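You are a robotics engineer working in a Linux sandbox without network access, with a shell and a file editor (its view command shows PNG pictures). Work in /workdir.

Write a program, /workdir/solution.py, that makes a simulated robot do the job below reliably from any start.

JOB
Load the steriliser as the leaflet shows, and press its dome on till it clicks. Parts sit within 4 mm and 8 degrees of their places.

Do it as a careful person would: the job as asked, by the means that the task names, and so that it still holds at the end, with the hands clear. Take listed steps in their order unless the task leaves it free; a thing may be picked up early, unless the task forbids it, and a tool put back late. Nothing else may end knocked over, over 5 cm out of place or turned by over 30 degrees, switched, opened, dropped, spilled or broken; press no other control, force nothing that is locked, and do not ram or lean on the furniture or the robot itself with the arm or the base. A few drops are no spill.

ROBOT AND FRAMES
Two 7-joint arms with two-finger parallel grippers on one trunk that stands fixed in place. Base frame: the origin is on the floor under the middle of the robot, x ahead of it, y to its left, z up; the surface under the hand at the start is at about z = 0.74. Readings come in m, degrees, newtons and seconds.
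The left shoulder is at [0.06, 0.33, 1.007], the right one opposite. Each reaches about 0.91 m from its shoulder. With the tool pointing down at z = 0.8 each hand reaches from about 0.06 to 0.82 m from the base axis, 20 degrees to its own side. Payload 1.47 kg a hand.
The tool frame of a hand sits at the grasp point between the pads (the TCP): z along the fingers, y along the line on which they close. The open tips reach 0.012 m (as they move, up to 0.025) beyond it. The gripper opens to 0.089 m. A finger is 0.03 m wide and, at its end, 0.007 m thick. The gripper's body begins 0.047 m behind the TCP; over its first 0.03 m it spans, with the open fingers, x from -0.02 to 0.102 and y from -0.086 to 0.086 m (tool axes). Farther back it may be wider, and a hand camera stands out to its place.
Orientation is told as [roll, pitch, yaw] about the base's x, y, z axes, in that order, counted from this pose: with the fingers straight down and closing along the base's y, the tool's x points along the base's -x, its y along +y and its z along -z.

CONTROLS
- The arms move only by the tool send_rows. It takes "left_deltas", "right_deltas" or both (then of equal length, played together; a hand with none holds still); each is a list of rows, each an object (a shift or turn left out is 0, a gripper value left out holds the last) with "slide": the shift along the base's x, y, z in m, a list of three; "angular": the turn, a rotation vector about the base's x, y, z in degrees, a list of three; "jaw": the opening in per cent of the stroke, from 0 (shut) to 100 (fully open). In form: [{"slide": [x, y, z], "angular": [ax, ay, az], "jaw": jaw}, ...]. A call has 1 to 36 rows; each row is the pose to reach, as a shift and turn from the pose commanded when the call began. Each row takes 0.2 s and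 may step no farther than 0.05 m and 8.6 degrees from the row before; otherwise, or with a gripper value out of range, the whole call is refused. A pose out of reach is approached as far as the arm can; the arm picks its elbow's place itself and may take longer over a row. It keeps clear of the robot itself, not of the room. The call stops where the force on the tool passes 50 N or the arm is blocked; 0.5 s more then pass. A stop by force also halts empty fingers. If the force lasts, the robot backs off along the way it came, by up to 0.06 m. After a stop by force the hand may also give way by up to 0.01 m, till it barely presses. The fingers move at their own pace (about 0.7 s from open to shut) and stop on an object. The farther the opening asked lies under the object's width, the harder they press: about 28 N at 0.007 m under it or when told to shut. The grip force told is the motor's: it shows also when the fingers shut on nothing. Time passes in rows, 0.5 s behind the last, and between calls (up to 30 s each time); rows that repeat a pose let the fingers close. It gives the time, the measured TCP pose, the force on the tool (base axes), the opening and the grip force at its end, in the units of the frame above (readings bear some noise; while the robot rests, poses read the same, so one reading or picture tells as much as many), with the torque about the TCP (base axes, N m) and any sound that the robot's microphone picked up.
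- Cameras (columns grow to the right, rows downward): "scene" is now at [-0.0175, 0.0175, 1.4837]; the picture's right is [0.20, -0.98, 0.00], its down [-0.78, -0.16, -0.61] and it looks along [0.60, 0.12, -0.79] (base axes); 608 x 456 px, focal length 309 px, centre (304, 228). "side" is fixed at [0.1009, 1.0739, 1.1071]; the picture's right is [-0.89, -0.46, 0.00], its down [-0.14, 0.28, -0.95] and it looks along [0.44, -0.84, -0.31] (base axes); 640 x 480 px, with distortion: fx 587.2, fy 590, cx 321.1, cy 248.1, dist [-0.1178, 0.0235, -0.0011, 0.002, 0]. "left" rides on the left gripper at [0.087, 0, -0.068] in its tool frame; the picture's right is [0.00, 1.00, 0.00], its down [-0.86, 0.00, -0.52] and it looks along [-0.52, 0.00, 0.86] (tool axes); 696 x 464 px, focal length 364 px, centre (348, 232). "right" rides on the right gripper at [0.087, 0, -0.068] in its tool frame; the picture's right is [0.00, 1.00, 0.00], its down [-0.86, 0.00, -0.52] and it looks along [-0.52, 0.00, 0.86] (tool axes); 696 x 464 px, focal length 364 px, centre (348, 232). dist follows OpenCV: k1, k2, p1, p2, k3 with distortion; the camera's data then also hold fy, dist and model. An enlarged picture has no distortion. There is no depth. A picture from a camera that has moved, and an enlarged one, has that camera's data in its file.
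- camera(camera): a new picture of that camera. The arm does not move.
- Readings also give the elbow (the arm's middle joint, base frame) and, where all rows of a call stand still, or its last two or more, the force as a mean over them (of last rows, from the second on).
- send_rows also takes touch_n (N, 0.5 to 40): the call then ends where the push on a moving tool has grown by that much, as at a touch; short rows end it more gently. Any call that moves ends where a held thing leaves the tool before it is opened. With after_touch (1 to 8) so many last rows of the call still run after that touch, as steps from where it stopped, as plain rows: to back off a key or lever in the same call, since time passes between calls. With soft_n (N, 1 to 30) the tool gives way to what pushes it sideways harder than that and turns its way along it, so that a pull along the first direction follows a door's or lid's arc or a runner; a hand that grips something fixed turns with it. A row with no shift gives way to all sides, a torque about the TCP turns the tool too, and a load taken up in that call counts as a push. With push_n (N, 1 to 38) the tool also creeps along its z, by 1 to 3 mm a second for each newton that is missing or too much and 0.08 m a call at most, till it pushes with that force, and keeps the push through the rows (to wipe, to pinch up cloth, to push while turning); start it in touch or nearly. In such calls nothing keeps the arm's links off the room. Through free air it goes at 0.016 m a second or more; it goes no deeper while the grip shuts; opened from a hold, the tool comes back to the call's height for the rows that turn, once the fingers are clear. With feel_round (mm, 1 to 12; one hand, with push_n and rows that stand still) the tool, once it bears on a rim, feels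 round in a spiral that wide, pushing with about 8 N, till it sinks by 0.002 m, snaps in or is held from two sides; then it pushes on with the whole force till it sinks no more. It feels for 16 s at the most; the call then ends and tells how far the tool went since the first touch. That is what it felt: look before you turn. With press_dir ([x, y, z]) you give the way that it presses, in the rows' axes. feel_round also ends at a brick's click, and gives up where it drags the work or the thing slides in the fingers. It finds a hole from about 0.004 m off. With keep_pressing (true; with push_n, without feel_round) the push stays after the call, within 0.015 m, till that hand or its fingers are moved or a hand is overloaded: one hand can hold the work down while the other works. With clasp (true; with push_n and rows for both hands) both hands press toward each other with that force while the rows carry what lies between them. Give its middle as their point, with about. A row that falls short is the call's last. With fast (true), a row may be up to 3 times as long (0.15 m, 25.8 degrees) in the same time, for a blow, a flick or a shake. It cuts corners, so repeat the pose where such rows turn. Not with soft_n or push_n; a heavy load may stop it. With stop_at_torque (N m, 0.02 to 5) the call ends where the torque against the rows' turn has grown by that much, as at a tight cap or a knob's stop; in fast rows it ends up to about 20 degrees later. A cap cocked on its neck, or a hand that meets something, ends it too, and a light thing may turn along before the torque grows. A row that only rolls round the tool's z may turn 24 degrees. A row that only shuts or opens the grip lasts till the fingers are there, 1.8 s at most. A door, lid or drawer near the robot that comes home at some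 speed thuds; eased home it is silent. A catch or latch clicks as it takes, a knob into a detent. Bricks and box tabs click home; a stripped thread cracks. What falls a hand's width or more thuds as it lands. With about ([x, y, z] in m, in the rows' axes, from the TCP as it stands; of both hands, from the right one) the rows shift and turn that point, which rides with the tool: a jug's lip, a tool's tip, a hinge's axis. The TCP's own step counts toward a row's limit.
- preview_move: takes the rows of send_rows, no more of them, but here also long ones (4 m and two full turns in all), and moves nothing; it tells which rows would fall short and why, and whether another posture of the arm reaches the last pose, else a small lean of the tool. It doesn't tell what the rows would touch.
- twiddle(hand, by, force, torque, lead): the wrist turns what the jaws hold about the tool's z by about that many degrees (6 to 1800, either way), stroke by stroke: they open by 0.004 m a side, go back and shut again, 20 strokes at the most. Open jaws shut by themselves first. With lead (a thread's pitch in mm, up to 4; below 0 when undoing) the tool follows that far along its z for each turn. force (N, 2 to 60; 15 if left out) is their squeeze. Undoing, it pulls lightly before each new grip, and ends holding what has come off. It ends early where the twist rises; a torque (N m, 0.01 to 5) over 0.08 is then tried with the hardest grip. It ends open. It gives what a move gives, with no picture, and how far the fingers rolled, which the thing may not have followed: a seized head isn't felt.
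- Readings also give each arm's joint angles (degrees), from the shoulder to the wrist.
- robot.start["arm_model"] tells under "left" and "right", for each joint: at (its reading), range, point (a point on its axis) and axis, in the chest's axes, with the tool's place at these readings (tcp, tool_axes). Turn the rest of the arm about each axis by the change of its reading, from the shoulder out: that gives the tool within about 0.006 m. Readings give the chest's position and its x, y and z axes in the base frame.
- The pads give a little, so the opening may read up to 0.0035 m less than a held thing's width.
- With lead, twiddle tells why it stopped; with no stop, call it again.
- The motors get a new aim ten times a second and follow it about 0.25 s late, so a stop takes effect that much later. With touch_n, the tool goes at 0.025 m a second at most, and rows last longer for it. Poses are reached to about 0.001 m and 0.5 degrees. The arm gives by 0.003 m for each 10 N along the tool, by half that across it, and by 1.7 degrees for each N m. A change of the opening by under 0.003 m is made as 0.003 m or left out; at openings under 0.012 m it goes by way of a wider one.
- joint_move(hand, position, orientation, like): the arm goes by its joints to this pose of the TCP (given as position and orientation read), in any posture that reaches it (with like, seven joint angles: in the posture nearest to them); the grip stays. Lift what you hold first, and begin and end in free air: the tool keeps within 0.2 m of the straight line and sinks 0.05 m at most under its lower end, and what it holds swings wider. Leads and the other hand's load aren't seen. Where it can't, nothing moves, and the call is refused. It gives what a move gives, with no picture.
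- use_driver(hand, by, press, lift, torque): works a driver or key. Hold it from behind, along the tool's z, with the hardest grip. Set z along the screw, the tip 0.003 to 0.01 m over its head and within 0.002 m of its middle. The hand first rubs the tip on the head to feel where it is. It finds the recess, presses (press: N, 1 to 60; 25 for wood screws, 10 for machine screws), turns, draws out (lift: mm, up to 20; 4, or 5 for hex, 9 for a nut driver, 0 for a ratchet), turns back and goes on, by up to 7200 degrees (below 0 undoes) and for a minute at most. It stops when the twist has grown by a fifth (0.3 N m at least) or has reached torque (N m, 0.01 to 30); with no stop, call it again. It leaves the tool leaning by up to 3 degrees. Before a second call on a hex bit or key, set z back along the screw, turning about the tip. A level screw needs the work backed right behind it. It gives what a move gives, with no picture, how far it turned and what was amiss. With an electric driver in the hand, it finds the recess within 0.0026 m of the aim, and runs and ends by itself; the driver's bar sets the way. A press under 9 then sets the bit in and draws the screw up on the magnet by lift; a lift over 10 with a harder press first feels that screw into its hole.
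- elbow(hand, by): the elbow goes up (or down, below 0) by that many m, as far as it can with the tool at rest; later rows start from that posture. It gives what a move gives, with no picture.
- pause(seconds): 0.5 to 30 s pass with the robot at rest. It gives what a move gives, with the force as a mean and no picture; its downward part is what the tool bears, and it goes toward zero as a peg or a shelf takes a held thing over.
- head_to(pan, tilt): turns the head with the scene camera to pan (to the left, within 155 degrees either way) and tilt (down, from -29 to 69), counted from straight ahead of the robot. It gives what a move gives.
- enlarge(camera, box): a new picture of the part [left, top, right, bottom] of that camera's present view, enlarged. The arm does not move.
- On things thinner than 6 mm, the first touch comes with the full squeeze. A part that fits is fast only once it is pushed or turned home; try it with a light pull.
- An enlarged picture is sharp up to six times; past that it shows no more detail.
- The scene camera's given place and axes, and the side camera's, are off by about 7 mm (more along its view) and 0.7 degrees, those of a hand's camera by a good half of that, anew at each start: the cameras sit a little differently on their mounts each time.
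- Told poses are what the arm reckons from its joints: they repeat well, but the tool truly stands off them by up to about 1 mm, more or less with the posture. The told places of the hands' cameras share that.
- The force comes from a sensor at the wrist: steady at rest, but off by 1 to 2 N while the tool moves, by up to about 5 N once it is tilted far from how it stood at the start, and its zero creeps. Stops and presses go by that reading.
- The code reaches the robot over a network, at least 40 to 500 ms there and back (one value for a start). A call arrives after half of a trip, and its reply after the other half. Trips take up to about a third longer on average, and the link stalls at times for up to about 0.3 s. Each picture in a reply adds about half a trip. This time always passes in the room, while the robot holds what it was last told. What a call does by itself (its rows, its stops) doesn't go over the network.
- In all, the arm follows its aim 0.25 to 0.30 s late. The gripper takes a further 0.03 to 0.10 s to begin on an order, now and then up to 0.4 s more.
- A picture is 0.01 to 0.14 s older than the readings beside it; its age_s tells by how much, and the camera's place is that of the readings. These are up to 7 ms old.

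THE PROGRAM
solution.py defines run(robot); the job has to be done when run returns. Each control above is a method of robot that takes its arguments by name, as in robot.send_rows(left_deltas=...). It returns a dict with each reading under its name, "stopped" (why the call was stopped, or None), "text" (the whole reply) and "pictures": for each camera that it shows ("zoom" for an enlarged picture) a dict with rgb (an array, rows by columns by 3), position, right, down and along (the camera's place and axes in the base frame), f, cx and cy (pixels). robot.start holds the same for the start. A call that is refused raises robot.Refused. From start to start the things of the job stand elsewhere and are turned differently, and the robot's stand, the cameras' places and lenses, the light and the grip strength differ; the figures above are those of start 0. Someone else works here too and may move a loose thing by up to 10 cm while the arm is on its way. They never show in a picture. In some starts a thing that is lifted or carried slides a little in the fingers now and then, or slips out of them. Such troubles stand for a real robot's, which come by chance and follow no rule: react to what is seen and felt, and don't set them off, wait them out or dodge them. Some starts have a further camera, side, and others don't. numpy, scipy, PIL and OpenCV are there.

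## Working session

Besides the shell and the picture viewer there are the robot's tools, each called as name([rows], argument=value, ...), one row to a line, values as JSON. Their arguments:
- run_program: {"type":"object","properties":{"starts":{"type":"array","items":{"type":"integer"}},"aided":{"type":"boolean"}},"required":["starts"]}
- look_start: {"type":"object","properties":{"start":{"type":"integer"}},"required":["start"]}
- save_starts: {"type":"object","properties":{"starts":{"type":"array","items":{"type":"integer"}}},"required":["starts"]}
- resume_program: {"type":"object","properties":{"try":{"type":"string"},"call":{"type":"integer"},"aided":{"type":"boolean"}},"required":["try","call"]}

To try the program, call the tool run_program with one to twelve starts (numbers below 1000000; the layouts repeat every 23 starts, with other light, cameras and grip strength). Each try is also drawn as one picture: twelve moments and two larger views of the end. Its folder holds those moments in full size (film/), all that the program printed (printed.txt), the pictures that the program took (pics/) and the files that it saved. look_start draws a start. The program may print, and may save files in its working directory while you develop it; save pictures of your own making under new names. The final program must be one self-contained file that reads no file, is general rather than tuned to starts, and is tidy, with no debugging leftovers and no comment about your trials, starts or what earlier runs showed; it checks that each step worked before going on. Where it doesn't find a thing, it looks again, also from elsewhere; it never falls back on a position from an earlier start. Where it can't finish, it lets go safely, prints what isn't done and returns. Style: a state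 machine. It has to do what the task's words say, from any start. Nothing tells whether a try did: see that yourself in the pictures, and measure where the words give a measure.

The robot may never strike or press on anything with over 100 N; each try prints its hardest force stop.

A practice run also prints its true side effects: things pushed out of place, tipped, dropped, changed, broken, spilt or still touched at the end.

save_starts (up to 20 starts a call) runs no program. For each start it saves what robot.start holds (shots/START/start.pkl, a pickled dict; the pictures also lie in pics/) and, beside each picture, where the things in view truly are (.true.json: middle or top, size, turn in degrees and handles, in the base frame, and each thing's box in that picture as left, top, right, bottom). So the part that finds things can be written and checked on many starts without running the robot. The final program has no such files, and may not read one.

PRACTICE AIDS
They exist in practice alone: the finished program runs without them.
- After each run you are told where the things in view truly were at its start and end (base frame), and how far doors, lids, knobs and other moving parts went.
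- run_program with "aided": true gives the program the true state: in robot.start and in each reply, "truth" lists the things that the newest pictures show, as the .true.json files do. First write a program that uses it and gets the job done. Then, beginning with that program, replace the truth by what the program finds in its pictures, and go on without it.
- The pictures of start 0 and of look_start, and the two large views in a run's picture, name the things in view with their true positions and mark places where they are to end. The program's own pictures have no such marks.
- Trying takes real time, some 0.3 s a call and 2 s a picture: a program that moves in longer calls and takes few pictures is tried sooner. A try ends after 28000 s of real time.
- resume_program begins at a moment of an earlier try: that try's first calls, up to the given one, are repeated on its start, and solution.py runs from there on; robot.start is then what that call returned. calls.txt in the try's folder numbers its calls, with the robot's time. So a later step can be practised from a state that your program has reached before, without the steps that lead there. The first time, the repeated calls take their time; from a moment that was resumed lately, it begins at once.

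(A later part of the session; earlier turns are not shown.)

```bash
cd /workdir && cat src/60_job.py
```

```text
# ---------------------------------------------------------------- what is where

KINDS = STEPS + [base_kind, board_kind, leaflet_kind]


class Scene:
    """The things whose places are known, and those that have gone from where they were."""

    def __init__(self):
        self.habits = make_habits()
        self.things, self.lost = [], []
        self.table = np.zeros((0, 2), np.float32)

    def all_of(self, kind):
        return [thing for thing in self.things if thing.kind is kind]

    def missing(self):
        return [kind for kind in KINDS for _ in range(kind.count - len(self.all_of(kind)))]

    def terrain(self, without=None):
        return Terrain([thing for thing in self.things + self.lost if thing is not without])

    def lose(self, thing):
        self.things.remove(thing)
        self.lost.append(thing)

    def seats(self, kind):
        """Where the things of this kind belong, the farthest first."""
        holder = self.all_of(rack_kind if kind in PLACES else base_kind)
        if not holder:
            return []
        if kind not in PLACES:
            return [holder[0].pose.moved((RACK_LEDGE if kind is rack_kind else DOME_LEDGE) * UP)]
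        peg, height = PLACES[kind]
        seats = [holder[0].pose * Pose.flat(*spot[:2], height * MM) for spot, at in zip(STATION_SPOTS, STATIONS) if at is peg]
        return sorted(seats, key=lambda seat: -seat.p[0])

    @staticmethod
    def sits_at(thing, seat):
        off = thing.middle - seat.apply(thing.kind.shape.middle)
        if thing.kind is dome_kind:
            off[2] *= 0.3
        return np.linalg.norm(off) < 3.5 * MM and angle_between(thing.pose.axis, seat.axis) < 7

    def is_seated(self, thing):
        return thing.kind in STEPS and any(self.sits_at(thing, seat) for seat in self.seats(thing.kind))

    def empty_seats(self, kind):
        return [seat for seat in self.seats(kind) if not any(self.sits_at(thing, seat) for thing in self.all_of(kind))]

    def next_step(self):
        return next((kind for kind in STEPS if self.empty_seats(kind)), None)

    def confirm(self, thing, views, reaches=WIDE):
        """Refines the pose of a thing that is about where it was. Parts on the rack go with the rack."""
        trial = Thing(thing.kind, thing.pose)
        turns = (0.3, 0.3, 5) if thing.pose.tilt < 1.5 else (2, 2, 8)
        share = adjust({trial: Guess(thing.pose, (8, 8, 1), turns)}, views, reaches)[trial]
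        if share < thing.kind.least_share:
            return False
        if thing.kind is rack_kind:
            for part in [part for part in self.things if part.kind in PLACES and self.is_seated(part)]:
                part.pose = trial.pose * thing.pose.inverse() * part.pose
        thing.pose = trial.pose
        return True

    def find_missing(self, views):
        """Searches the pictures for all that is missing."""
        for kinds in ([rack_kind, base_kind], [dome_kind, *PLACES], [board_kind, leaflet_kind]):
            wanted = [kind for kind in self.missing() if kind in kinds]
            supports = [TABLE] + [TABLE + height for height in (12 * MM, 25 * MM, 45 * MM) if self.lost or height < 0.02]
            found = Search(self.habits, views, self.things).find(wanted, supports if PLACES.keys() & wanted else [TABLE])
            for thing in found:
                if thing.kind is rack_kind:
                    orient_rack(thing, views)
                if thing.kind in (board_kind, leaflet_kind) or measure(thing, views, WIDE[1:]) > thing.kind.least_share:
                    self.things.append(thing)
        self.lost = [thing for thing in self.lost if thing.kind in self.missing()]

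    def calibrate(self, things, views, reaches, by_holes):
        """Finds how the cameras sit on their mounts, from things that stand on the table."""
        upright = [thing for thing in things if thing.kind not in (soother_kind, bottle_kind, board_kind, leaflet_kind)
                   and thing.pose.tilt < 37 and abs(thing.middle[2] - thing.kind.shape.middle[2] - TABLE) < 0.02]
        guesses = {thing: Guess(stood_up(thing, TABLE), (15, 15, 0.5), (0.1, 0.1, 15)) for thing in upright}
        adjust(guesses, views, reaches, list(dict.fromkeys(view.mount for view in views)), by_holes)

    def note_table(self):
        """The table reaches at least as far as the things on it."""
        spots = np.array([thing.middle[:2] for thing in self.things], np.float32)
        rims = [thing.pose.apply(0.08 * directions([90], 12))[:, :2] for thing in self.things
                if thing.kind in (base_kind, rack_kind, dome_kind)]
        self.table = cv2.convexHull(np.concatenate([spots, *rims]).astype(np.float32))

    def free_spots(self, part, terrain):
        """Places on the table with room for the part, those that suit both arms and are roomiest first."""
        spots = grid(np.arange(0.36, 0.85, 0.01), np.arange(-0.3, 0.6, 0.01), [TABLE])
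        inside = np.array([cv2.pointPolygonTest(self.table, (float(x), float(y)), True) for x, y, _ in spots])
        taken = (terrain.maps[1] > TABLE + MM).reshape(Terrain.SIZE)
        room = cv2.distanceTransform((~taken).astype(np.uint8), cv2.DIST_L2, 5).ravel()[terrain.cells(spots)] * MM
        room = room - part.kind.shape.radius
        merits = np.minimum(room, 0.08) - 0.2 * np.linalg.norm(spots[:, :2] - [0.52, 0.1], axis=1)
        merits[(room < 0.012) | (inside < 0.02)] = -np.inf
        chosen = []
        while np.isfinite(merits.max()) and len(chosen) < 8:
            chosen.append(spots[np.argmax(merits)])
            merits[np.linalg.norm(spots - chosen[-1], axis=1) < 0.07] = -np.inf
        return chosen


# ---------------------------------------------------------------- the job

class State(Enum):
    SURVEY = auto()
    SEARCH = auto()
    PLAN = auto()
    APPROACH = auto()
    GRASP = auto()
    CARRY = auto()
    SET_DOWN = auto()
    CHECK = auto()
    RECOVER = auto()
    PRESS = auto()
    FINISH = auto()
    END = auto()


# Where each hand's camera looks first: x, y and the side (degrees) it looks from.
FIRST_LOOKS = {"right": [(0.58, -0.15, 100), (0.7, -0.17, 10), (0.56, -0.15, -80)],
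               "left": [(0.58, 0.38, -100), (0.6, 0.38, -10), (0.6, 0.42, 80)]}
HOVER = 0.075
GOOD_MOVE = -19


class Job:
    def __init__(self, robot):
        self.arms = self.left, self.right = Arm(robot, "left"), Arm(robot, "right")
        self.scene = Scene()
        self.move = None
        self.searches = self.moves = self.second_looks = 0
        self.clicked = False

    def run(self):
        state = State.SURVEY
        while state is not State.END:
            try:
                state = getattr(self, state.name.lower())()
            except Interrupted as reason:
                print(f"{state.name.lower()} interrupted: {reason}")
                state = State.END if state in (State.FINISH, State.RECOVER) else State.RECOVER

    def park(self, arm, terrain):
        if np.linalg.norm(arm.tool.p - arm.parking.p) > 0.02:
            arm.travel(arm.parking, terrain)

    def take_turn(self, arm, terrain):
        """Only one arm is over the table at a time."""
        self.park(self.right if arm is self.left else self.left, terrain)

    def look_round(self, arm, target, sides, distance, terrain):
        """Pictures of the target from these sides (degrees from straight beyond it)."""
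        self.take_turn(arm, terrain)
        if arm.width < STROKE - 5 * MM:
            arm.set_jaw(STROKE)
        views = []
        for side in sorted(sides, reverse=bool(arm.twists(arm.tool) > 0)):
            pose = viewpoint(arm, terrain, target, bearing(target - arm.shoulder) + side * DEGREE, distance)
            if pose:
                arm.travel(pose, terrain)
                views.append(arm.look())
        return views

    def nearest_arm(self, target):
        return min(self.arms, key=lambda arm: np.linalg.norm(target - arm.shoulder))

    def survey(self):
        scene, unknown = self.scene, Terrain([], floor=1.01)
        views = [arm.look() for arm in self.arms]
        for arm in (self.right, self.left):
            for x, y, side in FIRST_LOOKS[arm.side][::1 if arm.last_joint * FIRST_LOOKS[arm.side][0][2] > 0 else -1]:
                arm.travel(viewpoint(arm, unknown, np.array([x, y, TABLE]), side * DEGREE, 0.46), unknown)
                views.append(arm.look())
            if arm is self.right:
                self.park(arm, unknown)
        search = Search(scene.habits, views)
        rough = search.find([rack_kind, base_kind], [TABLE]) + search.find([dome_kind] + 3 * [collar_kind, teat_kind], [TABLE])
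        scene.calibrate(rough, views, (12,) + WIDE, by_holes=False)
        scene.find_missing(views)
        if not scene.missing():
            terrain = scene.terrain()
            for arm, kinds in ((self.left, [rack_kind]), (self.right, [collar_kind, teat_kind])):
                middles = [thing.middle for thing in scene.things if thing.kind in kinds]
                target = min(middles, key=lambda middle: np.linalg.norm(middle - arm.shoulder))
                views += self.look_round(arm, target, (-90, 90), 0.22, terrain)
            scene.calibrate(scene.things, views, NEAR, by_holes=True)
            for thing in scene.things:
                if thing.kind not in (board_kind, leaflet_kind):
                    measure(thing, views)
        scene.note_table()
        return State.SEARCH

    def search(self):
        scene = self.scene
        if not scene.missing():
            self.searches = 0
            return State.PLAN
        targets = [thing.middle for thing in scene.lost[:1]] * 2
        targets += [np.array([x, y, TABLE]) for x, y in ((0.5, 0.5), (0.5, -0.15), (0.5, 0.2), (0.8, 0), (0.78, 0.45))]
        if self.searches >= len(targets):
            return State.FINISH
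        target, terrain = targets[self.searches], Terrain(scene.things + scene.lost, floor=TABLE + 0.16)
        sides, distance = ((-60, 50, 130), 0.42) if self.searches else ((-110, 0, 110), 0.35)
        scene.find_missing(self.look_round(self.nearest_arm(target), target, sides, distance, terrain))
        self.searches += 1
        return State.SEARCH

    def plan(self):
        scene = self.scene
        kind = scene.next_step()
        if kind is None:
            return State.PRESS
        self.moves += 1
        if self.moves > 60:
            return State.FINISH
        planners = [Planner(part, scene.things) for part in scene.all_of(kind) if not scene.is_seated(part)]
        seat = scene.empty_seats(kind)[0]
        self.move = best_of(planner.best_move(self.arms, seat) for planner in planners)
        if not self.move or self.move.merit < GOOD_MOVE:
            self.move = best_of([self.move] + [self.relay(planner) for planner in planners])
        self.second_looks = 0
        return State.APPROACH if self.move else State.FINISH

    def relay(self, planner):
        """A move that sets the part down on the table, more upright or within better reach."""
        part = planner.part
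        spots = self.scene.free_spots(part, planner.without)
        for tilt in part.kind.rests:
            moves = []
            for spot in spots:
                for axis in directions([tilt], 8):
                    if tilt < 30 or axis @ unit(spot - self.left.shoulder) < -0.3:
                        shape = part.kind.shape
                        foot = spot - shape.middle[2] * axis * [1, 1, 0] - shape.lowest(axis) * UP
                        moves.append(planner.best_move(self.arms, Pose.along(foot, axis)))
                move = best_of(moves)
                if move and move.merit > GOOD_MOVE:
                    return move
        return None

    def approach(self):
        move, scene = self.move, self.scene
        arm, part = move.arm, move.part
        terrain = scene.terrain()
        self.take_turn(arm, terrain)
        arm.travel(move.pick.moved(HOVER * UP), terrain)
        arm.set_jaw(max(move.opening, 0.06))
        before = Thing(part.kind, part.pose)
        if not scene.confirm(part, [arm.look()]):
            scene.lose(part)
            return State.SEARCH
        if np.linalg.norm(part.middle - before.middle) > 3 * MM:
            return State.PLAN
        move.pick = move.pick.turned(swing(before.pose.axis, part.pose.axis), before.middle).moved(part.middle - before.middle)
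        return State.GRASP

    def grasp(self):
        move = self.move
        arm, grip = move.arm, move.grip
        arm.set_jaw(move.opening)
        arm.settle(move.pick.moved(HOVER * UP))
        if arm.glide(move.pick, step=0.005, touch=5):
            raise Interrupted("the fingers met something on the way down")
        arm.settle(move.pick)
        arm.set_jaw(grip.squeezed)
        if not arm.holds(grip):
            raise Interrupted("the fingers did not close on the part")
        move.held = arm.tool.inverse() * move.part.pose
        move.held = move.held.moved([0, -move.held.apply(grip.middle)[1], 0])
        arm.glide(arm.tool.moved(0.05 * UP), step=0.015)
        return State.CARRY

    def measure_held(self, view):
        """Finds how the part lies in the fingers: it can slide and swing only between the pads."""
        move = self.move
        part = Thing(move.part.kind, view.tool * move.held)
        if move.grip.soft:
            across, flattening = move.held.R[1], 1 - move.arm.width / move.grip.width
            bulge = np.cross(across, UP)
            part.squash = np.eye(3) - flattening * (np.outer(across, across) - 0.3 * np.outer(bulge, bulge))
        share = adjust({part: Guess(part.pose, (3, 0.5, 3), (0.5, 4, 0.5), view.tool.R)}, [view], WIDE)[part]
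        if share < part.kind.least_share:
            raise Interrupted("the part is not where it was in the fingers")
        move.held = view.tool.inverse() * part.pose

    def placing_pose(self, planner):
        move = self.move
        merits, tools = planner.places(move.arm, move.grip, move.held.inverse()[None], move.goal)
        if not np.isfinite(merits[0]):
            raise Interrupted("the part cannot be set down as it is held")
        return tools[0]

    def carry(self):
        move, scene = self.move, self.scene
        arm, part = move.arm, move.part
        planner = Planner(part, scene.things)
        self.measure_held(arm.look())
        place = self.placing_pose(planner)
        rise = 0.02 - planner.without.gap(move.goal.apply(part.kind.shape.skin))
        arm.travel(place.moved(max(rise, 0.04) * UP), planner.without, move.held.apply(part.kind.shape.surface(0.01)))
        view = arm.look()
        goal = place * move.held
        self.measure_held(view)
        if part.kind in PLACES and move.goal.p[2] > TABLE + 0.02:
            rack = scene.all_of(rack_kind)[0]
            before = rack.pose
            if not scene.confirm(rack, [view], NEAR):
                print("rack not confirmed")
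            goal = rack.pose * before.inverse() * goal
        move.goal = goal
        return State.SET_DOWN

    def set_down(self):
        move = self.move
        arm, part = move.arm, move.part
        place = move.goal * move.held.inverse()
        over = place.moved((arm.tool.p[2] - place.p[2]) * UP)
        arm.settle(over)
        if arm.glide(place.moved((14 if part.kind is dome_kind else 4) * MM * UP), step=0.004, touch=5):
            raise Interrupted("the part met something on the way down")
        arm.glide(place.moved(-MM * UP), step=0.001, touch=3)
        print("    set", (arm.tool.p - place.p).round(4))
        part.pose = arm.tool * move.held
        move.held = None
        arm.set_jaw(move.grip.width + Planner.RELEASE)
        arm.glide(arm.tool.moved(HOVER * UP), step=0.015)
        return State.CHECK

    def check(self):
        arm, part = self.move.arm, self.move.part
        arm.set_jaw(STROKE)
        if part.kind is rack_kind:
            measure(part, self.look_round(arm, part.middle, (-90, 90), 0.25, self.scene.terrain()))
        elif not self.scene.confirm(part, [arm.look()]):
            self.scene.lose(part)
        return State.SEARCH

    def recover(self):
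        move, scene = self.move, self.scene
        arm, part = move.arm, move.part
        holding = move.held and arm.holds(move.grip)
        if holding:
            self.second_looks += 1
            arm.glide(arm.tool.moved(0.04 * UP))
            return State.CARRY if self.second_looks < 3 else State.FINISH
        if move.held:
            part.pose = Pose.flat(*(arm.tool * move.held).p[:2], TABLE)
        move.held = None
        arm.set_jaw(move.opening)
        arm.glide(arm.tool.moved(0.06 * UP))
        if part in scene.things:
            scene.lose(part)
        return State.SEARCH

    def press(self):
        scene = self.scene
        dome, terrain = scene.all_of(dome_kind)[0], scene.terrain()
        top = dome.pose.apply(DOME.height * UP)
        azimuth, lean = grid(np.arange(0, 360, 15) * DEGREE, np.arange(0, 41, 5) * DEGREE, [0]).T[:2]
        R = attitude(azimuth, 0.0, lean)
        edge = np.column_stack([-PAD_HALF * np.minimum(lean / (5 * DEGREE), 1), 0 * lean, fingertip(0.0) + 0 * lean])
        tools = Pose(top - dot(R, edge[:, None]), R)
        arm = max(self.arms, key=lambda arm: arm.ease(tools, 0.05).max())
        touch = tools[np.argmax(arm.ease(tools, 0.05) - lean / (10 * DEGREE))]
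        self.take_turn(arm, terrain)
        arm.set_jaw(0.0)
        arm.travel(touch.moved(0.025 * UP), terrain)
        arm.settle(touch.moved(0.025 * UP))
        arm.glide(touch.moved(-0.01 * UP), step=0.002, touch=3)
        for _ in range(16):
            arm.glide(arm.tool.moved(-1.5 * MM * UP), step=0.001)
            print("    press", (arm.tool.p - touch.p).round(4), arm.force, [l for l in arm.text.split("\n") if "sound" in l or "click" in l])
            if arm.force[2] > 44:
                break
        print(arm.text)
        arm.glide(touch.moved(0.05 * UP))
        return State.FINISH

    def finish(self):
        terrain = self.scene.terrain()
        for arm in self.arms:
            self.park(arm, terrain)
        return State.END


def run(robot):
    Job(robot).run()
```

```bash
cd /workdir && cat src/40_arm.py src/50_plan.py tmp/dev.py
```

```text
# ---------------------------------------------------------------- room to move

class Terrain:
    """Heights of the things over the table, widened by several margins. What is above it can go straight up or down."""
    CORNER, SIZE = np.array([0.0, -0.9]), np.array([1450, 1900])
    MARGINS = (1, 2, 3, 5, 8, 15)

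    def __init__(self, things, floor=TABLE):
        heights = np.full(self.SIZE, floor, np.float32)
        for thing in things:
            for shape, pose in thing.bodies():
                points = pose.apply(shape.skin)
                np.maximum.at(heights.ravel(), self.cells(points), points[:, 2].astype(np.float32))
        heights = cv2.morphologyEx(heights, cv2.MORPH_CLOSE, np.ones((3, 3), np.uint8))
        self.maps = {}
        for margin, growth in zip(self.MARGINS, np.diff(self.MARGINS, prepend=0)):
            heights = cv2.dilate(heights, cv2.getStructuringElement(cv2.MORPH_ELLIPSE, (2 * growth + 1,) * 2))
            self.maps[margin] = heights.ravel()

    def cells(self, points):
        rows, columns = (np.clip(((points[..., k] - self.CORNER[k]) / MM).astype(int), 0, self.SIZE[k] - 1) for k in (0, 1))
        return rows * self.SIZE[1] + columns

    def gap(self, points, margin=15):
        """How far each set of points is above what lies within the margin (mm) of it."""
        return np.min(points[..., 2] - self.maps[margin][self.cells(points)], axis=-1)

    def clearance(self, points):
        """The room (mm) round each set of points; room below counts for more than room to the side."""
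        cells = self.cells(points)
        return np.max([np.minimum(margin, 1.6 / MM * np.min(points[..., 2] - self.maps[margin][cells], axis=-1))
                       for margin in self.MARGINS[:-1]], axis=0)


# ---------------------------------------------------------------- the arms

class Interrupted(Exception):
    """A move did not end as planned."""


class Arm:
    SPAN = 0.635
    TWIST = 150 * DEGREE
    BALL = directions([90, 115, 145, 180], 10)

    def __init__(self, robot, side):
        self.robot, self.side, self.sign = robot, side, 1 if side == "left" else -1
        self.shoulder = np.array([0.06, 0.33 * self.sign, 1.007])
        self.parking = Pose(np.array([0.33, 0.5 * self.sign, 1.1]), attitude(20 * DEGREE * self.sign, 0.0, 0.0))
        self.mount = Mount()
        self.read(robot.start)

    def read(self, reply):
        R = Rotation.from_euler("xyz", reply[self.side + "_orientation"], degrees=True).as_matrix() @ np.diag([-1.0, 1, -1])
        self.tool = Pose(np.array(reply[self.side + "_position"], float), R)
        self.width = reply[self.side + "_grip_width"]
        self.grip_force = reply[self.side + "_gripper_force"]
        self.force = np.array(reply[self.side + "_wrist_force"], float)
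        self.last_joint = self.sign * reply[self.side + "_joint angles"][6] * DEGREE
        self.text = reply["text"]
        return reply

    def look(self):
        return View(self.robot.camera(camera=self.side)["pictures"][self.side], self.mount, self.tool, self.width)

    # What the arm can do.

    def wrists(self, tools):
        behind = tools.p - 0.247 * tools.axis
        outward = (behind - self.shoulder) * [1, 1, 0]
        return behind - 0.076 * unit(outward - dot(outward, tools.axis)[..., None] * tools.axis)

    def twists(self, tools):
        """About how far the last joint is turned at these tool poses."""
        return wrap(attitude_angles(tools.R)[0] - bearing(self.wrists(tools) - self.shoulder))

    def ease(self, tools, lift=0.0):
        """A merit for each tool pose, with a lift above it; minus infinity where the arm cannot take it."""
        _, roll, lean = attitude_angles(tools.R)
        twist, wrist = self.twists(tools), self.wrists(tools) - self.shoulder
        level = np.hypot(wrist[..., 0], wrist[..., 1])
        span = np.hypot(level, np.maximum(np.abs(wrist[..., 2]), wrist[..., 2] + lift))
        possible = ((span < self.SPAN) & (level > 0.17) & (wrist[..., 0] > 0.12) & (np.abs(twist) < self.TWIST)
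                    & (lean > -42 * DEGREE) & (lean < 64 * DEGREE) & (np.abs(roll) < 22 * DEGREE))
        strain = ((lean / np.where(lean > 0, 38 * DEGREE, 28 * DEGREE)) ** 2 + (roll / (12 * DEGREE)) ** 2
                  + (twist / self.TWIST) ** 2 + (np.maximum(span - 0.56, 0) / 0.07) ** 2)
        return np.where(possible, -strain, -np.inf)

    def body(self, tools, points):
        """Points on the gripper (given in tool axes), the wrist and the forearm, for an array of tool poses."""
        wrists = self.wrists(tools)
        forearm = unit(unit(self.shoulder - wrists) + 0.15 * UP)
        balls = [(tools.p - back * tools.axis, 0.052) for back in (0.19, 0.23, 0.27)] + [(wrists, 0.065)]
        balls += [(wrists + along * forearm, 0.055) for along in (0.05, 0.1, 0.15, 0.2)]
        return np.concatenate([tools.apply(points)] + [middle[:, None] + r * self.BALL for middle, r in balls], axis=1)

    # Moving.

    def send(self, rows, **options):
        return self.read(self.robot.send_rows(**{self.side + "_deltas": rows}, **options))["stopped"]

    def follow(self, poses, touch=None):
        """Goes through the poses, a row each. Tells whether a touch ended the move."""
        start = self.tool
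        while poses:
            part, poses = poses[:36], poses[36:]
            rows = [{"slide": (pose.p - start.p).tolist(),
                     "angular": Rotation.from_matrix(pose.R @ start.R.T).as_rotvec(degrees=True).tolist()} for pose in part]
            stopped = self.send(rows, **({"touch_n": touch} if touch else {}))
            if stopped and "as much as was asked" in stopped:
                return True
            if stopped:
                raise Interrupted(stopped)
            start = part[-1]
        return False

    @staticmethod
    def paced(path, step):
        """Poses along a path (an array of poses), no more than a step or six degrees apart."""
        effort = np.hypot(np.linalg.norm(np.diff(path.p, axis=0), axis=1) / step, path[:-1].angle_to(path[1:]) / 6.5)
        effort = np.concatenate([[0], np.cumsum(effort + 1e-6)])
        marks = np.linspace(0, effort[-1], int(effort[-1]) + 2)[1:]
        places = np.column_stack([np.interp(marks, effort, column) for column in path.p.T])
        return [Pose(p, R) for p, R in zip(places, Slerp(effort, Rotation.from_matrix(path.R))(marks).as_matrix())]

    def line(self, start, goal, step):
        return self.paced(Pose(np.array([start.p, goal.p]), np.array([start.R, goal.R])), step)

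    def glide(self, goal, step=0.02, touch=None):
        return self.follow(self.line(self.tool, goal, step), touch)

    def settle(self, goal):
        """Makes up what the arm fell short of a goal."""
        for _ in range(3):
            miss, askew = np.linalg.norm(goal.p - self.tool.p), self.tool.angle_to(goal)
            if miss < 0.7 * MM and askew < 0.4:
                return
            self.glide(goal)
        if np.linalg.norm(goal.p - self.tool.p) > 2.5 * MM or self.tool.angle_to(goal) > 2:
            raise Interrupted("the arm does not reach its pose")

    def route(self, goal, terrain, load):
        """A path to over the goal that keeps the last joint in range, the wrist in reach and everything over the terrain."""
        ends = []
        for pose in (self.tool, goal):
            azimuth, roll, lean = attitude_angles(pose.R)
            twist = self.twists(pose)
            if pose is self.tool and abs(twist) > 140 * DEGREE and twist * self.last_joint < 0:
                twist -= np.sign(twist) * 2 * np.pi
            ends.append([*pose.p, bearing(self.wrists(pose) - self.shoulder) + twist, roll, lean])
        course = np.linspace(*ends, 70)
        path = Pose(course[:, :3], attitude(*course[:, 3:].T))
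        points = np.concatenate([gripper_points(round(self.width, 3), round(self.width, 3)), load])
        height = TABLE
        for _ in range(2):
            height = max(height, np.max(path.p[:, 2] + 0.02 - terrain.gap(self.body(path, points))))
            path.p[:, 2] = np.maximum(path.p[:, 2], height)
            wrist = self.wrists(path) - self.shoulder
            level = np.hypot(wrist[:, 0], wrist[:, 1])
            allowed = np.clip(level, 0.16, np.sqrt((self.SPAN + 0.004) ** 2 - np.minimum(wrist[:, 2], 0.55) ** 2))
            path.p[:, :2] += wrist[:, :2] * (allowed / level - 1)[:, None]
        return path

    def travel(self, goal, terrain, load=np.zeros((0, 3))):
        """Up, over the terrain and down to the goal. The load is points on what the hand holds, in tool axes."""
        step = 0.03 if len(load) else 0.04
        path = self.route(goal, terrain, load)
        poses = self.paced(path, step)
        if path.p[0, 2] > self.tool.p[2] + 3 * MM:
            poses = self.line(self.tool, path[0], step) + [path[0]] + poses
        if np.linalg.norm(path.p[-1] - goal.p) > MM:
            poses += [path[-1]] + self.line(path[-1], goal, step)
        self.follow(poses)
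        if np.linalg.norm(goal.p - self.tool.p) > 4 * MM or self.tool.angle_to(goal) > 2:
            self.settle(goal)

    def holds(self, grip):
        return self.grip_force > (1.5 if grip.soft else 10) and self.width < grip.width + 3 * MM

    def set_jaw(self, width):
        self.send([{"jaw": float(np.clip(100 * width / STROKE, 0, 100))}])
# ---------------------------------------------------------------- planning

@cache
def grasps_of(kind, grip):
    """The tool poses, in the part's frame, that close on the grip and touch the part nowhere else, and their merits."""
    lean, side, depth = grid(np.arange(-180, 180, 10) * DEGREE, np.arange(-12, 13, 3) * MM,
                             np.array([-2, 0.5, 2.5, 4, 6, 8, 11, 15, 20, 26]) * MM).T
    R, tip = attitude(0.0, 0.0, lean), fingertip(grip.width)
    spots = np.column_stack([side, np.zeros_like(side), tip - depth])
    tools = Pose(grip.middle - dot(R, spots[:, None]), R)
    line = tools.inverse().apply(MM * grid([0], [0], np.linspace(grip.low, grip.high, 16)))
    inside = np.min([PAD_HALF - np.abs(line[..., 0]), tip - line[..., 2], line[..., 2] - tip + PAD_LENGTH], axis=0)
    hold = np.clip((inside - MM) / (4 * MM), 0, 1).mean(axis=1) * (grip.high - grip.low)
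    tools, merits = tools[hold > 3], -20 / hold[hold > 3] - (side[hold > 3] / (18 * MM)) ** 2
    pad = finger_blocks(grip.width)[0].surface(2.5 * MM) + [0, 2 * MM, 0]
    points = np.concatenate([pad, gripper_points(grip.width + 4 * MM, grip.width)])
    margins = np.where(points[:, 2] < -0.046, 4 * MM, 1.3 * MM)
    points = tools.apply(points)
    free = np.all([np.all(shape.distance(pose.local(points)) > margins, axis=1)
                   for shape, pose in Thing(kind, Pose.flat(0, 0, 0)).bodies()], axis=0)
    return tools[free], merits[free]


def stances(arm, pose, grasps, points, terrain):
    """For each grasp of a part at that pose, the best turn about the part's axis: its merit and its tool pose."""
    spins = Pose(np.zeros((24, 3)), turn(np.arange(24)[:, None] * 15 * DEGREE * UP))
    tools = (Pose.along(pose.p, pose.axis) * spins)[None] * grasps[:, None]
    merits = arm.ease(tools, lift=0.1)
    for subset in (points[:60:3], points[::7], points):
        open_ones = np.argwhere(np.isfinite(merits))
        for chunk in np.array_split(open_ones, len(open_ones) // 500 + 1):
            which = tuple(chunk.T)
            room = terrain.clearance(arm.body(tools[which], subset) if subset is points else tools[which].apply(subset))
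            merits[which] -= np.where(room < 1, np.inf, 16 / np.maximum(room, 1) * (subset is points))
    best = (np.arange(len(merits)), merits.argmax(axis=1))
    return merits[best], tools[best]


def viewpoint(arm, terrain, target, side, distance):
    """A tool pose from which the hand's camera sees the target, as near as may be from that side and distance."""
    azimuth, lean, farther = grid(np.arange(0, 360, 10) * DEGREE, np.arange(-20, 41, 10) * DEGREE, [1, 1.15, 1.35, 1.7]).T
    R = attitude(azimuth, 0.0, lean)
    tools = Pose(target - R @ CAMERA_SPOT - (distance * farther)[:, None] * (R @ CAMERA_VIEW), R)
    merits = arm.ease(tools) - (wrap(azimuth - side) / (20 * DEGREE)) ** 2 - 12 * (farther - 1)
    merits[terrain.gap(arm.body(tools, gripper_points(STROKE, STROKE))) < 0.02] = -np.inf
    return tools[np.argmax(merits)] if np.isfinite(merits.max()) else None


@dataclass
class Move:
    """One arm takes a part with the tool at the pick pose and sets it down at the goal."""
    merit: float
    arm: Arm
    part: Thing
    grip: Grip
    opening: float
    pick: Pose
    goal: Pose
    held: Pose = None


class Planner:
    """Weighs the ways of moving one part among the other things."""
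    RELEASE = 7 * MM

    def __init__(self, part, things):
        self.part, self.picks = part, {}
        self.with_part = Terrain(things)
        self.without = Terrain([thing for thing in things if thing is not part])

    def picks_of(self, arm, grip):
        """For each grasp: the merit, tool pose and opening of the best way to take the part."""
        if (arm, grip) not in self.picks:
            grasps, holds = grasps_of(self.part.kind, grip)
            widest = 2 * self.part.kind.shape.radius
            openings = [grip.width + 13 * MM, grip.width + 8 * MM]
            if self.part.pose.tilt > 20 and grip.width < widest < 0.05:
                openings.append(widest + 11 * MM)
            ways = [stances(arm, self.part.pose, grasps, gripper_points(opening, grip.width), self.with_part)
                    for opening in openings]
            best = np.argmax([merits for merits, _ in ways], axis=0)
            self.picks[arm, grip] = [(ways[k][0][i] + holds[i], ways[k][1][i], openings[k]) for i, k in enumerate(best)]
        return self.picks[arm, grip]

    def best_move(self, arms, goal):
        moves = []
        for arm in arms:
            for grip in self.part.kind.grips:
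                picks = self.picks_of(arm, grip)
                merits = np.array([pick[0] for pick in picks])
                usable = np.nonzero(np.isfinite(merits))[0]
                if len(usable):
                    merits = merits[usable] + self.places(arm, grip, grasps_of(self.part.kind, grip)[0][usable], goal)[0]
                    _, tool, opening = picks[usable[np.argmax(merits)]]
                    moves.append(Move(merits.max(), arm, self.part, grip, opening, tool, goal))
        return best_of(moves)

    def places(self, arm, grip, grasps, goal):
        return stances(arm, goal, grasps, gripper_points(grip.width + self.RELEASE, grip.width), self.without)


def best_of(moves):
    return max((move for move in moves if move and np.isfinite(move.merit)), key=lambda move: move.merit, default=None)
# ---- development logging
import time as _time, pickle as _pickle, traceback as _tb
_K={'bottle collar':collar_kind,'latex teat':teat_kind,'steriliser base':base_kind,'peg rack':rack_kind,'steriliser dome':dome_kind,'soother':soother_kind,'upturned bottle':bottle_kind,'draining board':board_kind,'leaflet':leaflet_kind}
_D=dict(truth=[],t=0,n=0,views=[],job=None,state='')
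def _f(v,k=1000): return '['+' '.join(f'{x*k:.1f}' for x in v)+']'
def _err(t):
    c=[x for x in _D['truth'] if _K.get(x['name']) is t.kind]
    if not c: return f'{t.kind.name} {t.middle.round(3)} T{t.pose.tilt:.0f}'
    x=min(c,key=lambda x:np.linalg.norm(x['centre']-t.middle)); e=t.middle-x['centre']
    if t.kind in(board_kind,leaflet_kind): e[2]=0
    return f"{t.kind.name} e{_f(e)} T{t.pose.tilt:.0f}/{x['tilt']}"+(f" y{np.degrees(wrap(bearing(t.pose.R[:,0])-np.radians(x['yaw']))):.1f}" if t.kind is rack_kind else '')
class _Spy:
    def __init__(s,r): s.r=r; s.start=r.start; s.Refused=r.Refused
    def __getattr__(s,n):
        def call(**kw):
            r=getattr(s.r,n)(**kw); _D['n']+=1; _D['t']=r.get('time_s',_D['t'])
            if r.get('pictures') and r.get('truth'):
                new=r['truth']; _D['fresh']=new
                _D['truth']=new if _D['state']!='survey' else _D['truth']+new
            if n=='send_rows':
                h='left' if 'left_deltas' in kw else 'right'; rows=kw[h+'_deltas']
                snd=[l for l in r['text'].split('\n') if 'sound' in l.lower()]
                if r['stopped'] or snd or ('jaw' in rows[0] and r[h+'_gripper_force']>1) or _D.get('all'):
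                    print(f"      #{_D['n']} {h[0]} n{len(rows)} jaw{rows[0].get('jaw',-1):.0f} p{r[h+'_position']} w{r[h+'_grip_width']} g{r[h+'_gripper_force']} F{r[h+'_wrist_force']}",(r['stopped'] or '').replace('the force on the tool changed by as much as was asked; the commanded pose now lies on the row\'s line, as far along as the tool got','TOUCH'),*snd)
            return r
        return call
_adjust=adjust
def adjust(guesses,views,reaches=NEAR,mounts=(),by_holes=True):
    before={t:Thing(t.kind,t.pose) for t in guesses}
    sh=_adjust(guesses,views,reaches,mounts,by_holes)
    if _D['state']!='survey' and not (_D['state']=='search' and reaches is NEAR):
        for t in sh: print(f"    fit#{_D['n']} {_err(t)} moved{_f(t.middle-before[t].middle)} {angle_between(t.pose.axis,before[t].pose.axis):.1f}deg s{sh[t]:.2f}")
    elif mounts: print('    mounts',[_f(np.r_[m.error[:3],m.error[3:]*0.0573]) for m in mounts])
    return sh
def _wrap(name):
    f=getattr(Job,name)
    def g(self):
        _D['state']=name; t0=_time.process_time(); print(f"{name.upper()} #{_D['n']} t{_D['t']:.0f}")
        r=f(self)
        if name=='survey': print('   ','; '.join(_err(t) for t in self.scene.things),'MISSING',[k.name for k in self.scene.missing()])
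        if name=='plan' and self.move:
            m=self.move; a=np.degrees(attitude_angles(m.pick.R))
            print(f"    {m.arm.side} {m.part.kind.name} at {m.part.middle.round(3)} T{m.part.pose.tilt:.0f} -> {m.goal.p.round(3)} T{m.goal.tilt:.0f} merit {m.merit:.1f} grip r{m.grip.radius} open {m.opening*1000:.0f} att {a.round()} cpu{_time.process_time()-t0:.1f}")
        return r
    setattr(Job,name,g)
for _s in State:
    if _s is not State.END: _wrap(_s.name.lower())
def run(robot):
    job=Job(_Spy(robot))
    try: job.run()
    except Exception: print(_tb.format_exc())
    print('END',_D['n'],_D['t'],'cpu',round(_time.process_time()))
    print('\n'*3000)
```

```bash
cd /workdir && cat src/10_geometry.py src/20_shapes.py src/25_gripper.py
```

```text
"""Load a bottle steriliser as its leaflet shows and press the dome home.

The hand cameras find every thing by fitting its shape to coloured edges. A planner picks the hand,
the grasp and the tool poses that are in reach and clear of the other things; a part that cannot go
to its place in one move is first set down on the table, nearer or more upright. Each part is
measured again in the fingers before it is put in, and checked in its place afterwards.
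"""
from dataclasses import dataclass, field, replace
from enum import Enum, auto
from functools import cache, cached_property

import cv2
import numpy as np
from scipy.spatial.transform import Rotation, Slerp

MM = 0.001
DEGREE = np.pi / 180
TABLE = 0.74
UP = np.array([0.0, 0.0, 1.0])


# ---------------------------------------------------------------- geometry

def unit(v):
    return v / np.maximum(np.linalg.norm(v, axis=-1, keepdims=True), 1e-12)


def dot(a, b):
    return np.sum(a * b, axis=-1)


def turn(vector):
    return Rotation.from_rotvec(vector).as_matrix()


def heading(angle):
    return np.stack([np.cos(angle), np.sin(angle), np.zeros_like(angle, dtype=float)], axis=-1)


def bearing(v):
    return np.arctan2(v[..., 1], v[..., 0])


def wrap(angle):
    return (angle + np.pi) % (2 * np.pi) - np.pi


def angle_between(a, b):
    return np.degrees(np.arccos(np.clip(dot(unit(a), unit(b)), -1, 1)))


def swing(a, b):
    """The shortest rotation vector that takes direction a to direction b."""
    normal = np.cross(a, b)
    size = np.linalg.norm(normal)
    return normal / size * np.arctan2(size, a @ b) if size > 1e-9 else np.array([np.pi * (a @ b < 0), 0, 0])


def grid(xs, ys, zs):
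    return np.stack(np.meshgrid(xs, ys, zs), axis=-1).reshape(-1, 3)


def directions(tilts, count):
    """Axes at these angles (degrees) from the vertical, spread round it."""
    axes = []
    for tilt in np.radians(tilts):
        around = np.linspace(0, 2 * np.pi, count if np.sin(tilt) > 0.01 else 1, endpoint=False)
        axes.append(np.sin(tilt) * heading(around) + np.cos(tilt) * UP)
    return np.concatenate(axes)


@dataclass(frozen=True, eq=False)
class Pose:
    """A place and its axes, or an array of them."""
    p: np.ndarray
    R: np.ndarray

    @staticmethod
    def along(p, axis):
        """With z along the axis and y level."""
        R = Rotation.from_euler("ZY", [bearing(axis), angle_between(axis, UP) * DEGREE]).as_matrix()
        return Pose(np.asarray(p, float), R)

    @staticmethod
    def flat(x, y, z, yaw=0.0):
        return Pose(np.array([x, y, z], float), turn(yaw * UP))

    @property
    def axis(self):
        return self.R[..., 2]

    @property
    def tilt(self):
        return angle_between(self.axis, UP)

    def __getitem__(self, which):
        return Pose(self.p[which], self.R[which])

    def __mul__(self, other):
        return Pose(self.p + (self.R @ other.p[..., None])[..., 0], self.R @ other.R)

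    def inverse(self):
        R = np.swapaxes(self.R, -1, -2)
        return Pose(-(R @ self.p[..., None])[..., 0], R)

    def apply(self, points):
        return points @ np.swapaxes(self.R, -1, -2) + (self.p if self.p.ndim == 1 else self.p[..., None, :])

    def local(self, points):
        return (points - self.p) @ self.R

    def moved(self, shift):
        return Pose(self.p + shift, self.R)

    def turned(self, vector, centre):
        R = turn(vector)
        return Pose(centre + R @ (self.p - centre), R @ self.R)

    def angle_to(self, other):
        return np.degrees(Rotation.from_matrix(other.R @ np.swapaxes(self.R, -1, -2)).magnitude())


def attitude(azimuth, roll, lean):
    """Tool axes with the camera on the side of the azimuth and the fingers leaning that way from straight down."""
    angles = np.stack(np.broadcast_arrays(azimuth, roll, -lean), axis=-1)
    return Rotation.from_euler("ZXY", angles).as_matrix() @ np.diag([1.0, -1.0, -1.0])


def attitude_angles(R):
    """Azimuth, roll and lean of tool axes."""
    return bearing(R[..., 1]) + np.pi / 2, -np.arcsin(np.clip(R[..., 2, 1], -1, 1)), np.arctan2(R[..., 2, 0], -R[..., 2, 2])
# ---------------------------------------------------------------- shapes of the things

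PURPLE, PINK, AMBER, GREEN, WHITE, CLEAR, NOTHING = range(7)


class Lathe:
    """A body of revolution about its z axis, from runs of (colour, radius, height, radius, height, ...) in mm."""
    CELL = 0.5 * MM
    BORDER = 0.05

    def __init__(self, *runs):
        corners, colours = [], []
        for colour, *values in runs:
            for corner in zip(values[::2], values[1::2]):
                corners.append(corner)
                colours.append(colour)
        self.outline = np.array(corners, float) * MM
        self.colours = np.array(colours[1:])
        self.radius, self.height = self.outline.max(axis=0)
        self.size = np.hypot(self.radius, self.height / 2)
        self.middle = self.height / 2 * UP

    @cached_property
    def skin(self):
        return self.surface(1.8 * MM)

    @cached_property
    def field(self):
        r, z = np.meshgrid(np.arange(0, self.radius + self.BORDER, self.CELL),
                           np.arange(-self.BORDER, self.height + self.BORDER, self.CELL), indexing="ij")
        distance, inside = np.full(r.shape, np.inf), np.zeros(r.shape, bool)
        for (r0, z0), (r1, z1) in zip(self.outline[:-1], self.outline[1:]):
            t = np.clip(((r - r0) * (r1 - r0) + (z - z0) * (z1 - z0)) / ((r1 - r0) ** 2 + (z1 - z0) ** 2), 0, 1)
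            distance = np.minimum(distance, np.hypot(r - r0 - t * (r1 - r0), z - z0 - t * (z1 - z0)))
            if z0 != z1:
                inside ^= ((z0 > z) != (z1 > z)) & (r < r0 + (z - z0) * (r1 - r0) / (z1 - z0))
        return np.where(inside, -distance, distance).astype(np.float32)

    def distance(self, points):
        """Signed distance from the surface; no more than BORDER is told."""
        r = np.rint(np.hypot(points[..., 0], points[..., 1]) / self.CELL).astype(int)
        z = np.rint((points[..., 2] + self.BORDER) / self.CELL).astype(int)
        return self.field[np.minimum(r, self.field.shape[0] - 1), np.clip(z, 0, self.field.shape[1] - 1)]

    def cast(self, eye, rays):
        """The colour that each ray from the eye meets first, and how far along the ray."""
        (r0, z0), (r1, z1) = self.outline[:-1].T, self.outline[1:].T
        rise = np.where(z1 == z0, 1e-6, z1 - z0)
        slope = (r1 - r0) / rise
        radius, growth = r0 + slope * (eye[2] - z0), slope * rays[:, 2:]
        a = dot(rays[:, :2], rays[:, :2])[:, None] - growth ** 2
        b = (rays[:, :2] @ eye[:2])[:, None] - radius * growth
        c = eye[:2] @ eye[:2] - radius ** 2
        with np.errstate(invalid="ignore", divide="ignore"):
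            root = np.sqrt(b * b - a * c)
            t = np.stack([(-b - root) / a, (-b + root) / a])
            share = (eye[2] + t * rays[:, 2:] - z0) / rise
            t = np.where((share >= 0) & (share <= 1) & (t > 0), t, np.inf).min(axis=0)
        nearest = t.min(axis=1)
        return np.where(np.isfinite(nearest), self.colours[t.argmin(axis=1)], NOTHING), nearest

    def edges(self, eye):
        """Points on the borders of the coloured areas seen from the eye, their outward normals and colours."""
        points, tangents = [], []
        for r, z in self.outline[self.outline[:, 0] > 0]:
            around = np.linspace(0, 2 * np.pi, int(np.clip(r / MM * 3, 16, 90)), endpoint=False)
            points.append(r * heading(around) + z * UP)
            tangents.append(heading(around + np.pi / 2))
        for (r0, z0), (r1, z1) in zip(self.outline[:-1], self.outline[1:]):
            if abs(z1 - z0) < 3 * MM:
                continue
            cosine = (r0 + (r1 - r0) / (z1 - z0) * (eye[2] - z0)) / max(np.hypot(*eye[:2]), 1e-9)
            if abs(cosine) < 1:
                for side in heading(bearing(eye) + np.arccos(cosine) * np.array([-1, 1])):
                    low, high = r0 * side + z0 * UP, r1 * side + z1 * UP
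                    line = np.linspace(low, high, int(abs(z1 - z0) / (2.5 * MM)) + 2)[1:-1]
                    points.append(line)
                    tangents.append(np.broadcast_to(high - low, line.shape))
        points = np.concatenate(points)
        normals = unit(np.cross(points - eye, np.concatenate(tangents)))
        ahead, behind = (self.cast(eye, points + side * 0.1 * MM * normals - eye)[0] for side in (1, -1))
        colours = np.minimum(ahead, behind)
        keep = (ahead != behind) & (colours <= WHITE)
        normals[ahead < behind] *= -1
        return points[keep], normals[keep], colours[keep]

    def surface(self, spacing):
        """Points spread over the surface."""
        rings = []
        for a, b in zip(self.outline[:-1], self.outline[1:]):
            for r, z in np.linspace(a, b, int(np.linalg.norm(b - a) / spacing) + 1, endpoint=False):
                around = np.linspace(0, 2 * np.pi, int(2 * np.pi * r / spacing) + 4, endpoint=False)
                rings.append(r * heading(around) + z * UP)
        return np.concatenate(rings)

    def lowest(self, axis):
        """Height of the lowest point over the body's origin when its axis points that way."""
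        level = np.hypot(axis[..., 0], axis[..., 1])[..., None]
        return np.min(self.outline[:, 1] * axis[..., 2:] - self.outline[:, 0] * level, axis=-1)


class Block:
    """A box between two corners, in mm."""

    def __init__(self, low, high):
        self.low, self.high = np.array(low, float) * MM, np.array(high, float) * MM
        self.middle, self.half = (self.low + self.high) / 2, (self.high - self.low) / 2
        self.size = np.linalg.norm(self.half)

    @cached_property
    def skin(self):
        return self.surface(2.5 * MM)

    def distance(self, points):
        beyond = np.abs(points - self.middle) - self.half
        return np.linalg.norm(np.maximum(beyond, 0), axis=-1) + np.minimum(beyond.max(axis=-1), 0)

    def surface(self, spacing):
        ticks = [np.linspace(a, b, int(np.ceil((b - a) / spacing)) + 1) for a, b in zip(self.low, self.high)]
        points = grid(*ticks)
        return points[self.distance(points) > -1e-6]

    def hides(self, eye, points):
        """Which of the points lie behind the box, seen from the eye."""
        with np.errstate(divide="ignore", invalid="ignore"):
            ends = (np.stack([self.low, self.high])[:, None] - eye) / (points - eye)
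        enter, leave = ends.min(axis=0).max(axis=-1), ends.max(axis=0).min(axis=-1)
        return (enter < leave) & (enter < 1) & (leave > 0)


COLLAR = Lathe((PURPLE, 17.5, 0, 21, 0, 21, 18, 19.8, 19.5, 12.3, 19.5), (CLEAR, 12.3, 16.5, 17.5, 16.5, 17.5, 0))
TEAT = Lathe((AMBER, 0, 0, 17.5, 0, 17.5, 2, 12.7, 2.2, 12.7, 15.5, 5.2, 26, 5.2, 30, 5.7, 34, 3.8, 37.2, 0, 38))
SOOTHER = Lathe((AMBER, 0, 0, 4, 0, 6.7, 8, 5, 18, 5, 24), (PINK, 12, 24, 20, 27, 20, 29, 18, 30.3, 9.3, 31),
                (WHITE, 9.3, 42, 7, 45, 0, 45))
BOTTLE = Lathe((CLEAR, 0, 0, 16.5, 0, 16.5, 12, 24.5, 22, 24.5, 27), (PURPLE, 24.5, 41.5), (CLEAR, 24.5, 92.5),
               (PURPLE, 24.5, 107), (CLEAR, 23.5, 110, 20, 112, 0, 112))
DOME = Lathe((CLEAR, 0, 125, 80, 122, 96, 112, 101, 100, 109.5, 0), (GREEN, 111.5, 0, 111.5, 11),
             (CLEAR, 110, 11.5, 103, 100, 98, 114, 81, 124.5, 14, 128), (GREEN, 14, 141, 18, 143, 18, 155, 15, 158, 0, 158))
RACK = Lathe((GREEN, 0, 0, 103, 0, 103, 4, 9, 4, 9, 63, 12, 66, 12, 76, 10, 78, 0, 78))
BASE = Lathe((CLEAR, 0, 0, 104, 0, 116, 26, 117, 42), (WHITE, 115, 42, 112.5, 30, 107, 30, 104, 19, 97, 19, 90, 3, 0, 3))
CONE_PEG = Lathe((GREEN, 0, 0, 13.2, 0, 13.2, 17, 6, 34, 0, 34))
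STEP_PEG = Lathe((GREEN, 0, 0, 11.2, 0, 11.2, 21.5, 8.3, 24.5, 8.3, 31, 4, 37.5, 0, 37.5))
TUBE = Lathe((GREEN, 8, 0, 12, 0, 12, 34.5, 10, 34.5, 8, 31.5, 8, 0))
BOARD_PEG = Lathe((WHITE, 0, 0, 13.2, 0, 13.2, 40, 0, 40))

STATIONS = [CONE_PEG, STEP_PEG, CONE_PEG, STEP_PEG, CONE_PEG, TUBE, STEP_PEG, TUBE]
STATION_SPOTS = 70 * MM * heading(np.radians(45) * np.arange(8))
RACK_HOLES = np.concatenate([r * MM * heading(np.radians(22.5 + 45 * np.arange(8))) for r in (30, 42, 92)]) + 4 * MM * UP
RACK_LEDGE, DOME_LEDGE, BOARD_TOP = 19 * MM, 30 * MM, 9.5 * MM
CARD_SLOPE = np.radians(53.5)
CARD = Pose(np.zeros(3), turn([0, np.pi / 2 - CARD_SLOPE, 0]))


@dataclass(frozen=True)
class Grip:
    """A round stretch of a part that the pads can take, in mm."""
    radius: float
    low: float
    high: float
    soft: bool = False

    @property
    def width(self):
        return 2 * self.radius * MM

    @property
    def middle(self):
        return (self.low + self.high) / 2 * MM * UP

    @property
    def squeezed(self):
        """The opening to ask for."""
        return self.width - (4.5 if self.soft else 8) * MM


@dataclass(frozen=True, eq=False)
class Kind:
    """A sort of thing. Rests are the tilts (degrees) from which it settles safely when let go on the table."""
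    name: str
    count: int
    shape: object
    fittings: tuple = ()
    grips: tuple = ()
    rests: tuple = (0,)
    least_share: float = 0.45


def fittings_at(shapes, spots):
    return tuple((shape, Pose.flat(*spot)) for shape, spot in zip(shapes, spots))


collar_kind = Kind("collar", 3, COLLAR, grips=(Grip(21, 0, 18),), rests=(0, 20, 90, 105))
teat_kind = Kind("teat", 3, TEAT, grips=(Grip(12.7, 2.5, 15.5, soft=True),), rests=(0, 22))
soother_kind = Kind("soother", 2, SOOTHER, grips=(Grip(9.3, 31, 42), Grip(20, 26, 30)), rests=(59, 72))
bottle_kind = Kind("bottle", 3, BOTTLE, grips=(Grip(24.5, 72, 107),), least_share=0.15)
dome_kind = Kind("dome", 1, DOME, grips=(Grip(18, 143, 155),), least_share=0.3)
rack_kind = Kind("rack", 1, RACK, fittings_at(STATIONS, STATION_SPOTS), (Grip(12, 66, 76),), least_share=0.25)
base_kind = Kind("base", 1, BASE, least_share=0.35)
board_kind = Kind("board", 1, Block((-32, -195, 0), (32, 195, 9.5)),
                  fittings_at([BOARD_PEG] * 5, [(0, y * MM, 0) for y in (-166, -83, 0, 83, 166)]))
leaflet_kind = Kind("leaflet", 1, Block((0, -210, 0), (190, 210, 5)), ((Block((0, -210, 0), (5, 210, 330)), CARD),))

# The leaflet's steps in their order; for the small parts, the pegs they go on and their height (mm) over the rack's foot.
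STEPS = [rack_kind, collar_kind, teat_kind, soother_kind, bottle_kind, dome_kind]
PLACES = {collar_kind: (STEP_PEG, 4), teat_kind: (STEP_PEG, 23.5), soother_kind: (TUBE, 10.5), bottle_kind: (CONE_PEG, 4)}


@dataclass(eq=False)
class Thing:
    kind: Kind
    pose: Pose
    squash: np.ndarray = field(default_factory=lambda: np.eye(3))

    @property
    def middle(self):
        return self.pose.apply(self.kind.shape.middle)

    def bodies(self):
        return [(self.kind.shape, self.pose)] + [(shape, self.pose * pose) for shape, pose in self.kind.fittings]
# ---------------------------------------------------------------- shape of the gripper

STROKE = 88.7 * MM
PAD_LENGTH, PAD_HALF = 40 * MM, 15.5 * MM
CAMERA_SPOT = np.array([0.087, 0.0, -0.068])
CAMERA_VIEW = np.array([-0.5176, 0.0, 0.8556])


def fingertip(width):
    """How far the tips stand beyond the tool's origin at this opening: each finger swings on a 55 mm link."""
    return np.sqrt((55 * MM) ** 2 - (width / 2 - 8.9 * MM) ** 2) - 30.04 * MM


def finger_blocks(width):
    """Pad, finger back, knuckle and outer link of both fingers, in tool axes."""
    y, z = width / 2 / MM, fingertip(width) / MM
    blocks = []
    for half, near, far, back, front in ((15.5, 0, 7, 40, 0), (8, 7, 13.5, 40, 8.5), (14, 0, 20, 70, 39),
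                                         (7, 15, 33, 80, 48), (7, 30, 50 - y / 7, 92, 60)):
        blocks.append(Block((-half, y + near, z - back), (half, y + far, z - front)))
        blocks.append(Block((-half, -y - far, z - back), (half, -y - near, z - front)))
    return blocks


HAND_BLOCKS = [Block((-24, -51, -95), (24, 51, -47)), Block((-36, -48, -165), (36, 48, -95)),
               Block((-62, -18, -128), (-30, 18, -79)), Block((72, -16, -102), (109, 16, -64)),
               Block((30, -7, -130), (80, 7, -92))]


@cache
def gripper_points(width, closed):
    """Points all over the gripper at that opening, and on the tips as far out as they swing in closing."""
    fingers = finger_blocks(width)
    points = [block.surface(6 * MM) for block in fingers[:4]] + [block.surface(11 * MM) for block in fingers[4:]]
    tips = np.concatenate(points[:4])
    tips = tips[tips[:, 2] > fingertip(width) - 9 * MM] + (fingertip(closed) - fingertip(width)) * UP
    return np.concatenate([tips] + points + [block.surface(16 * MM) for block in HAND_BLOCKS])
```

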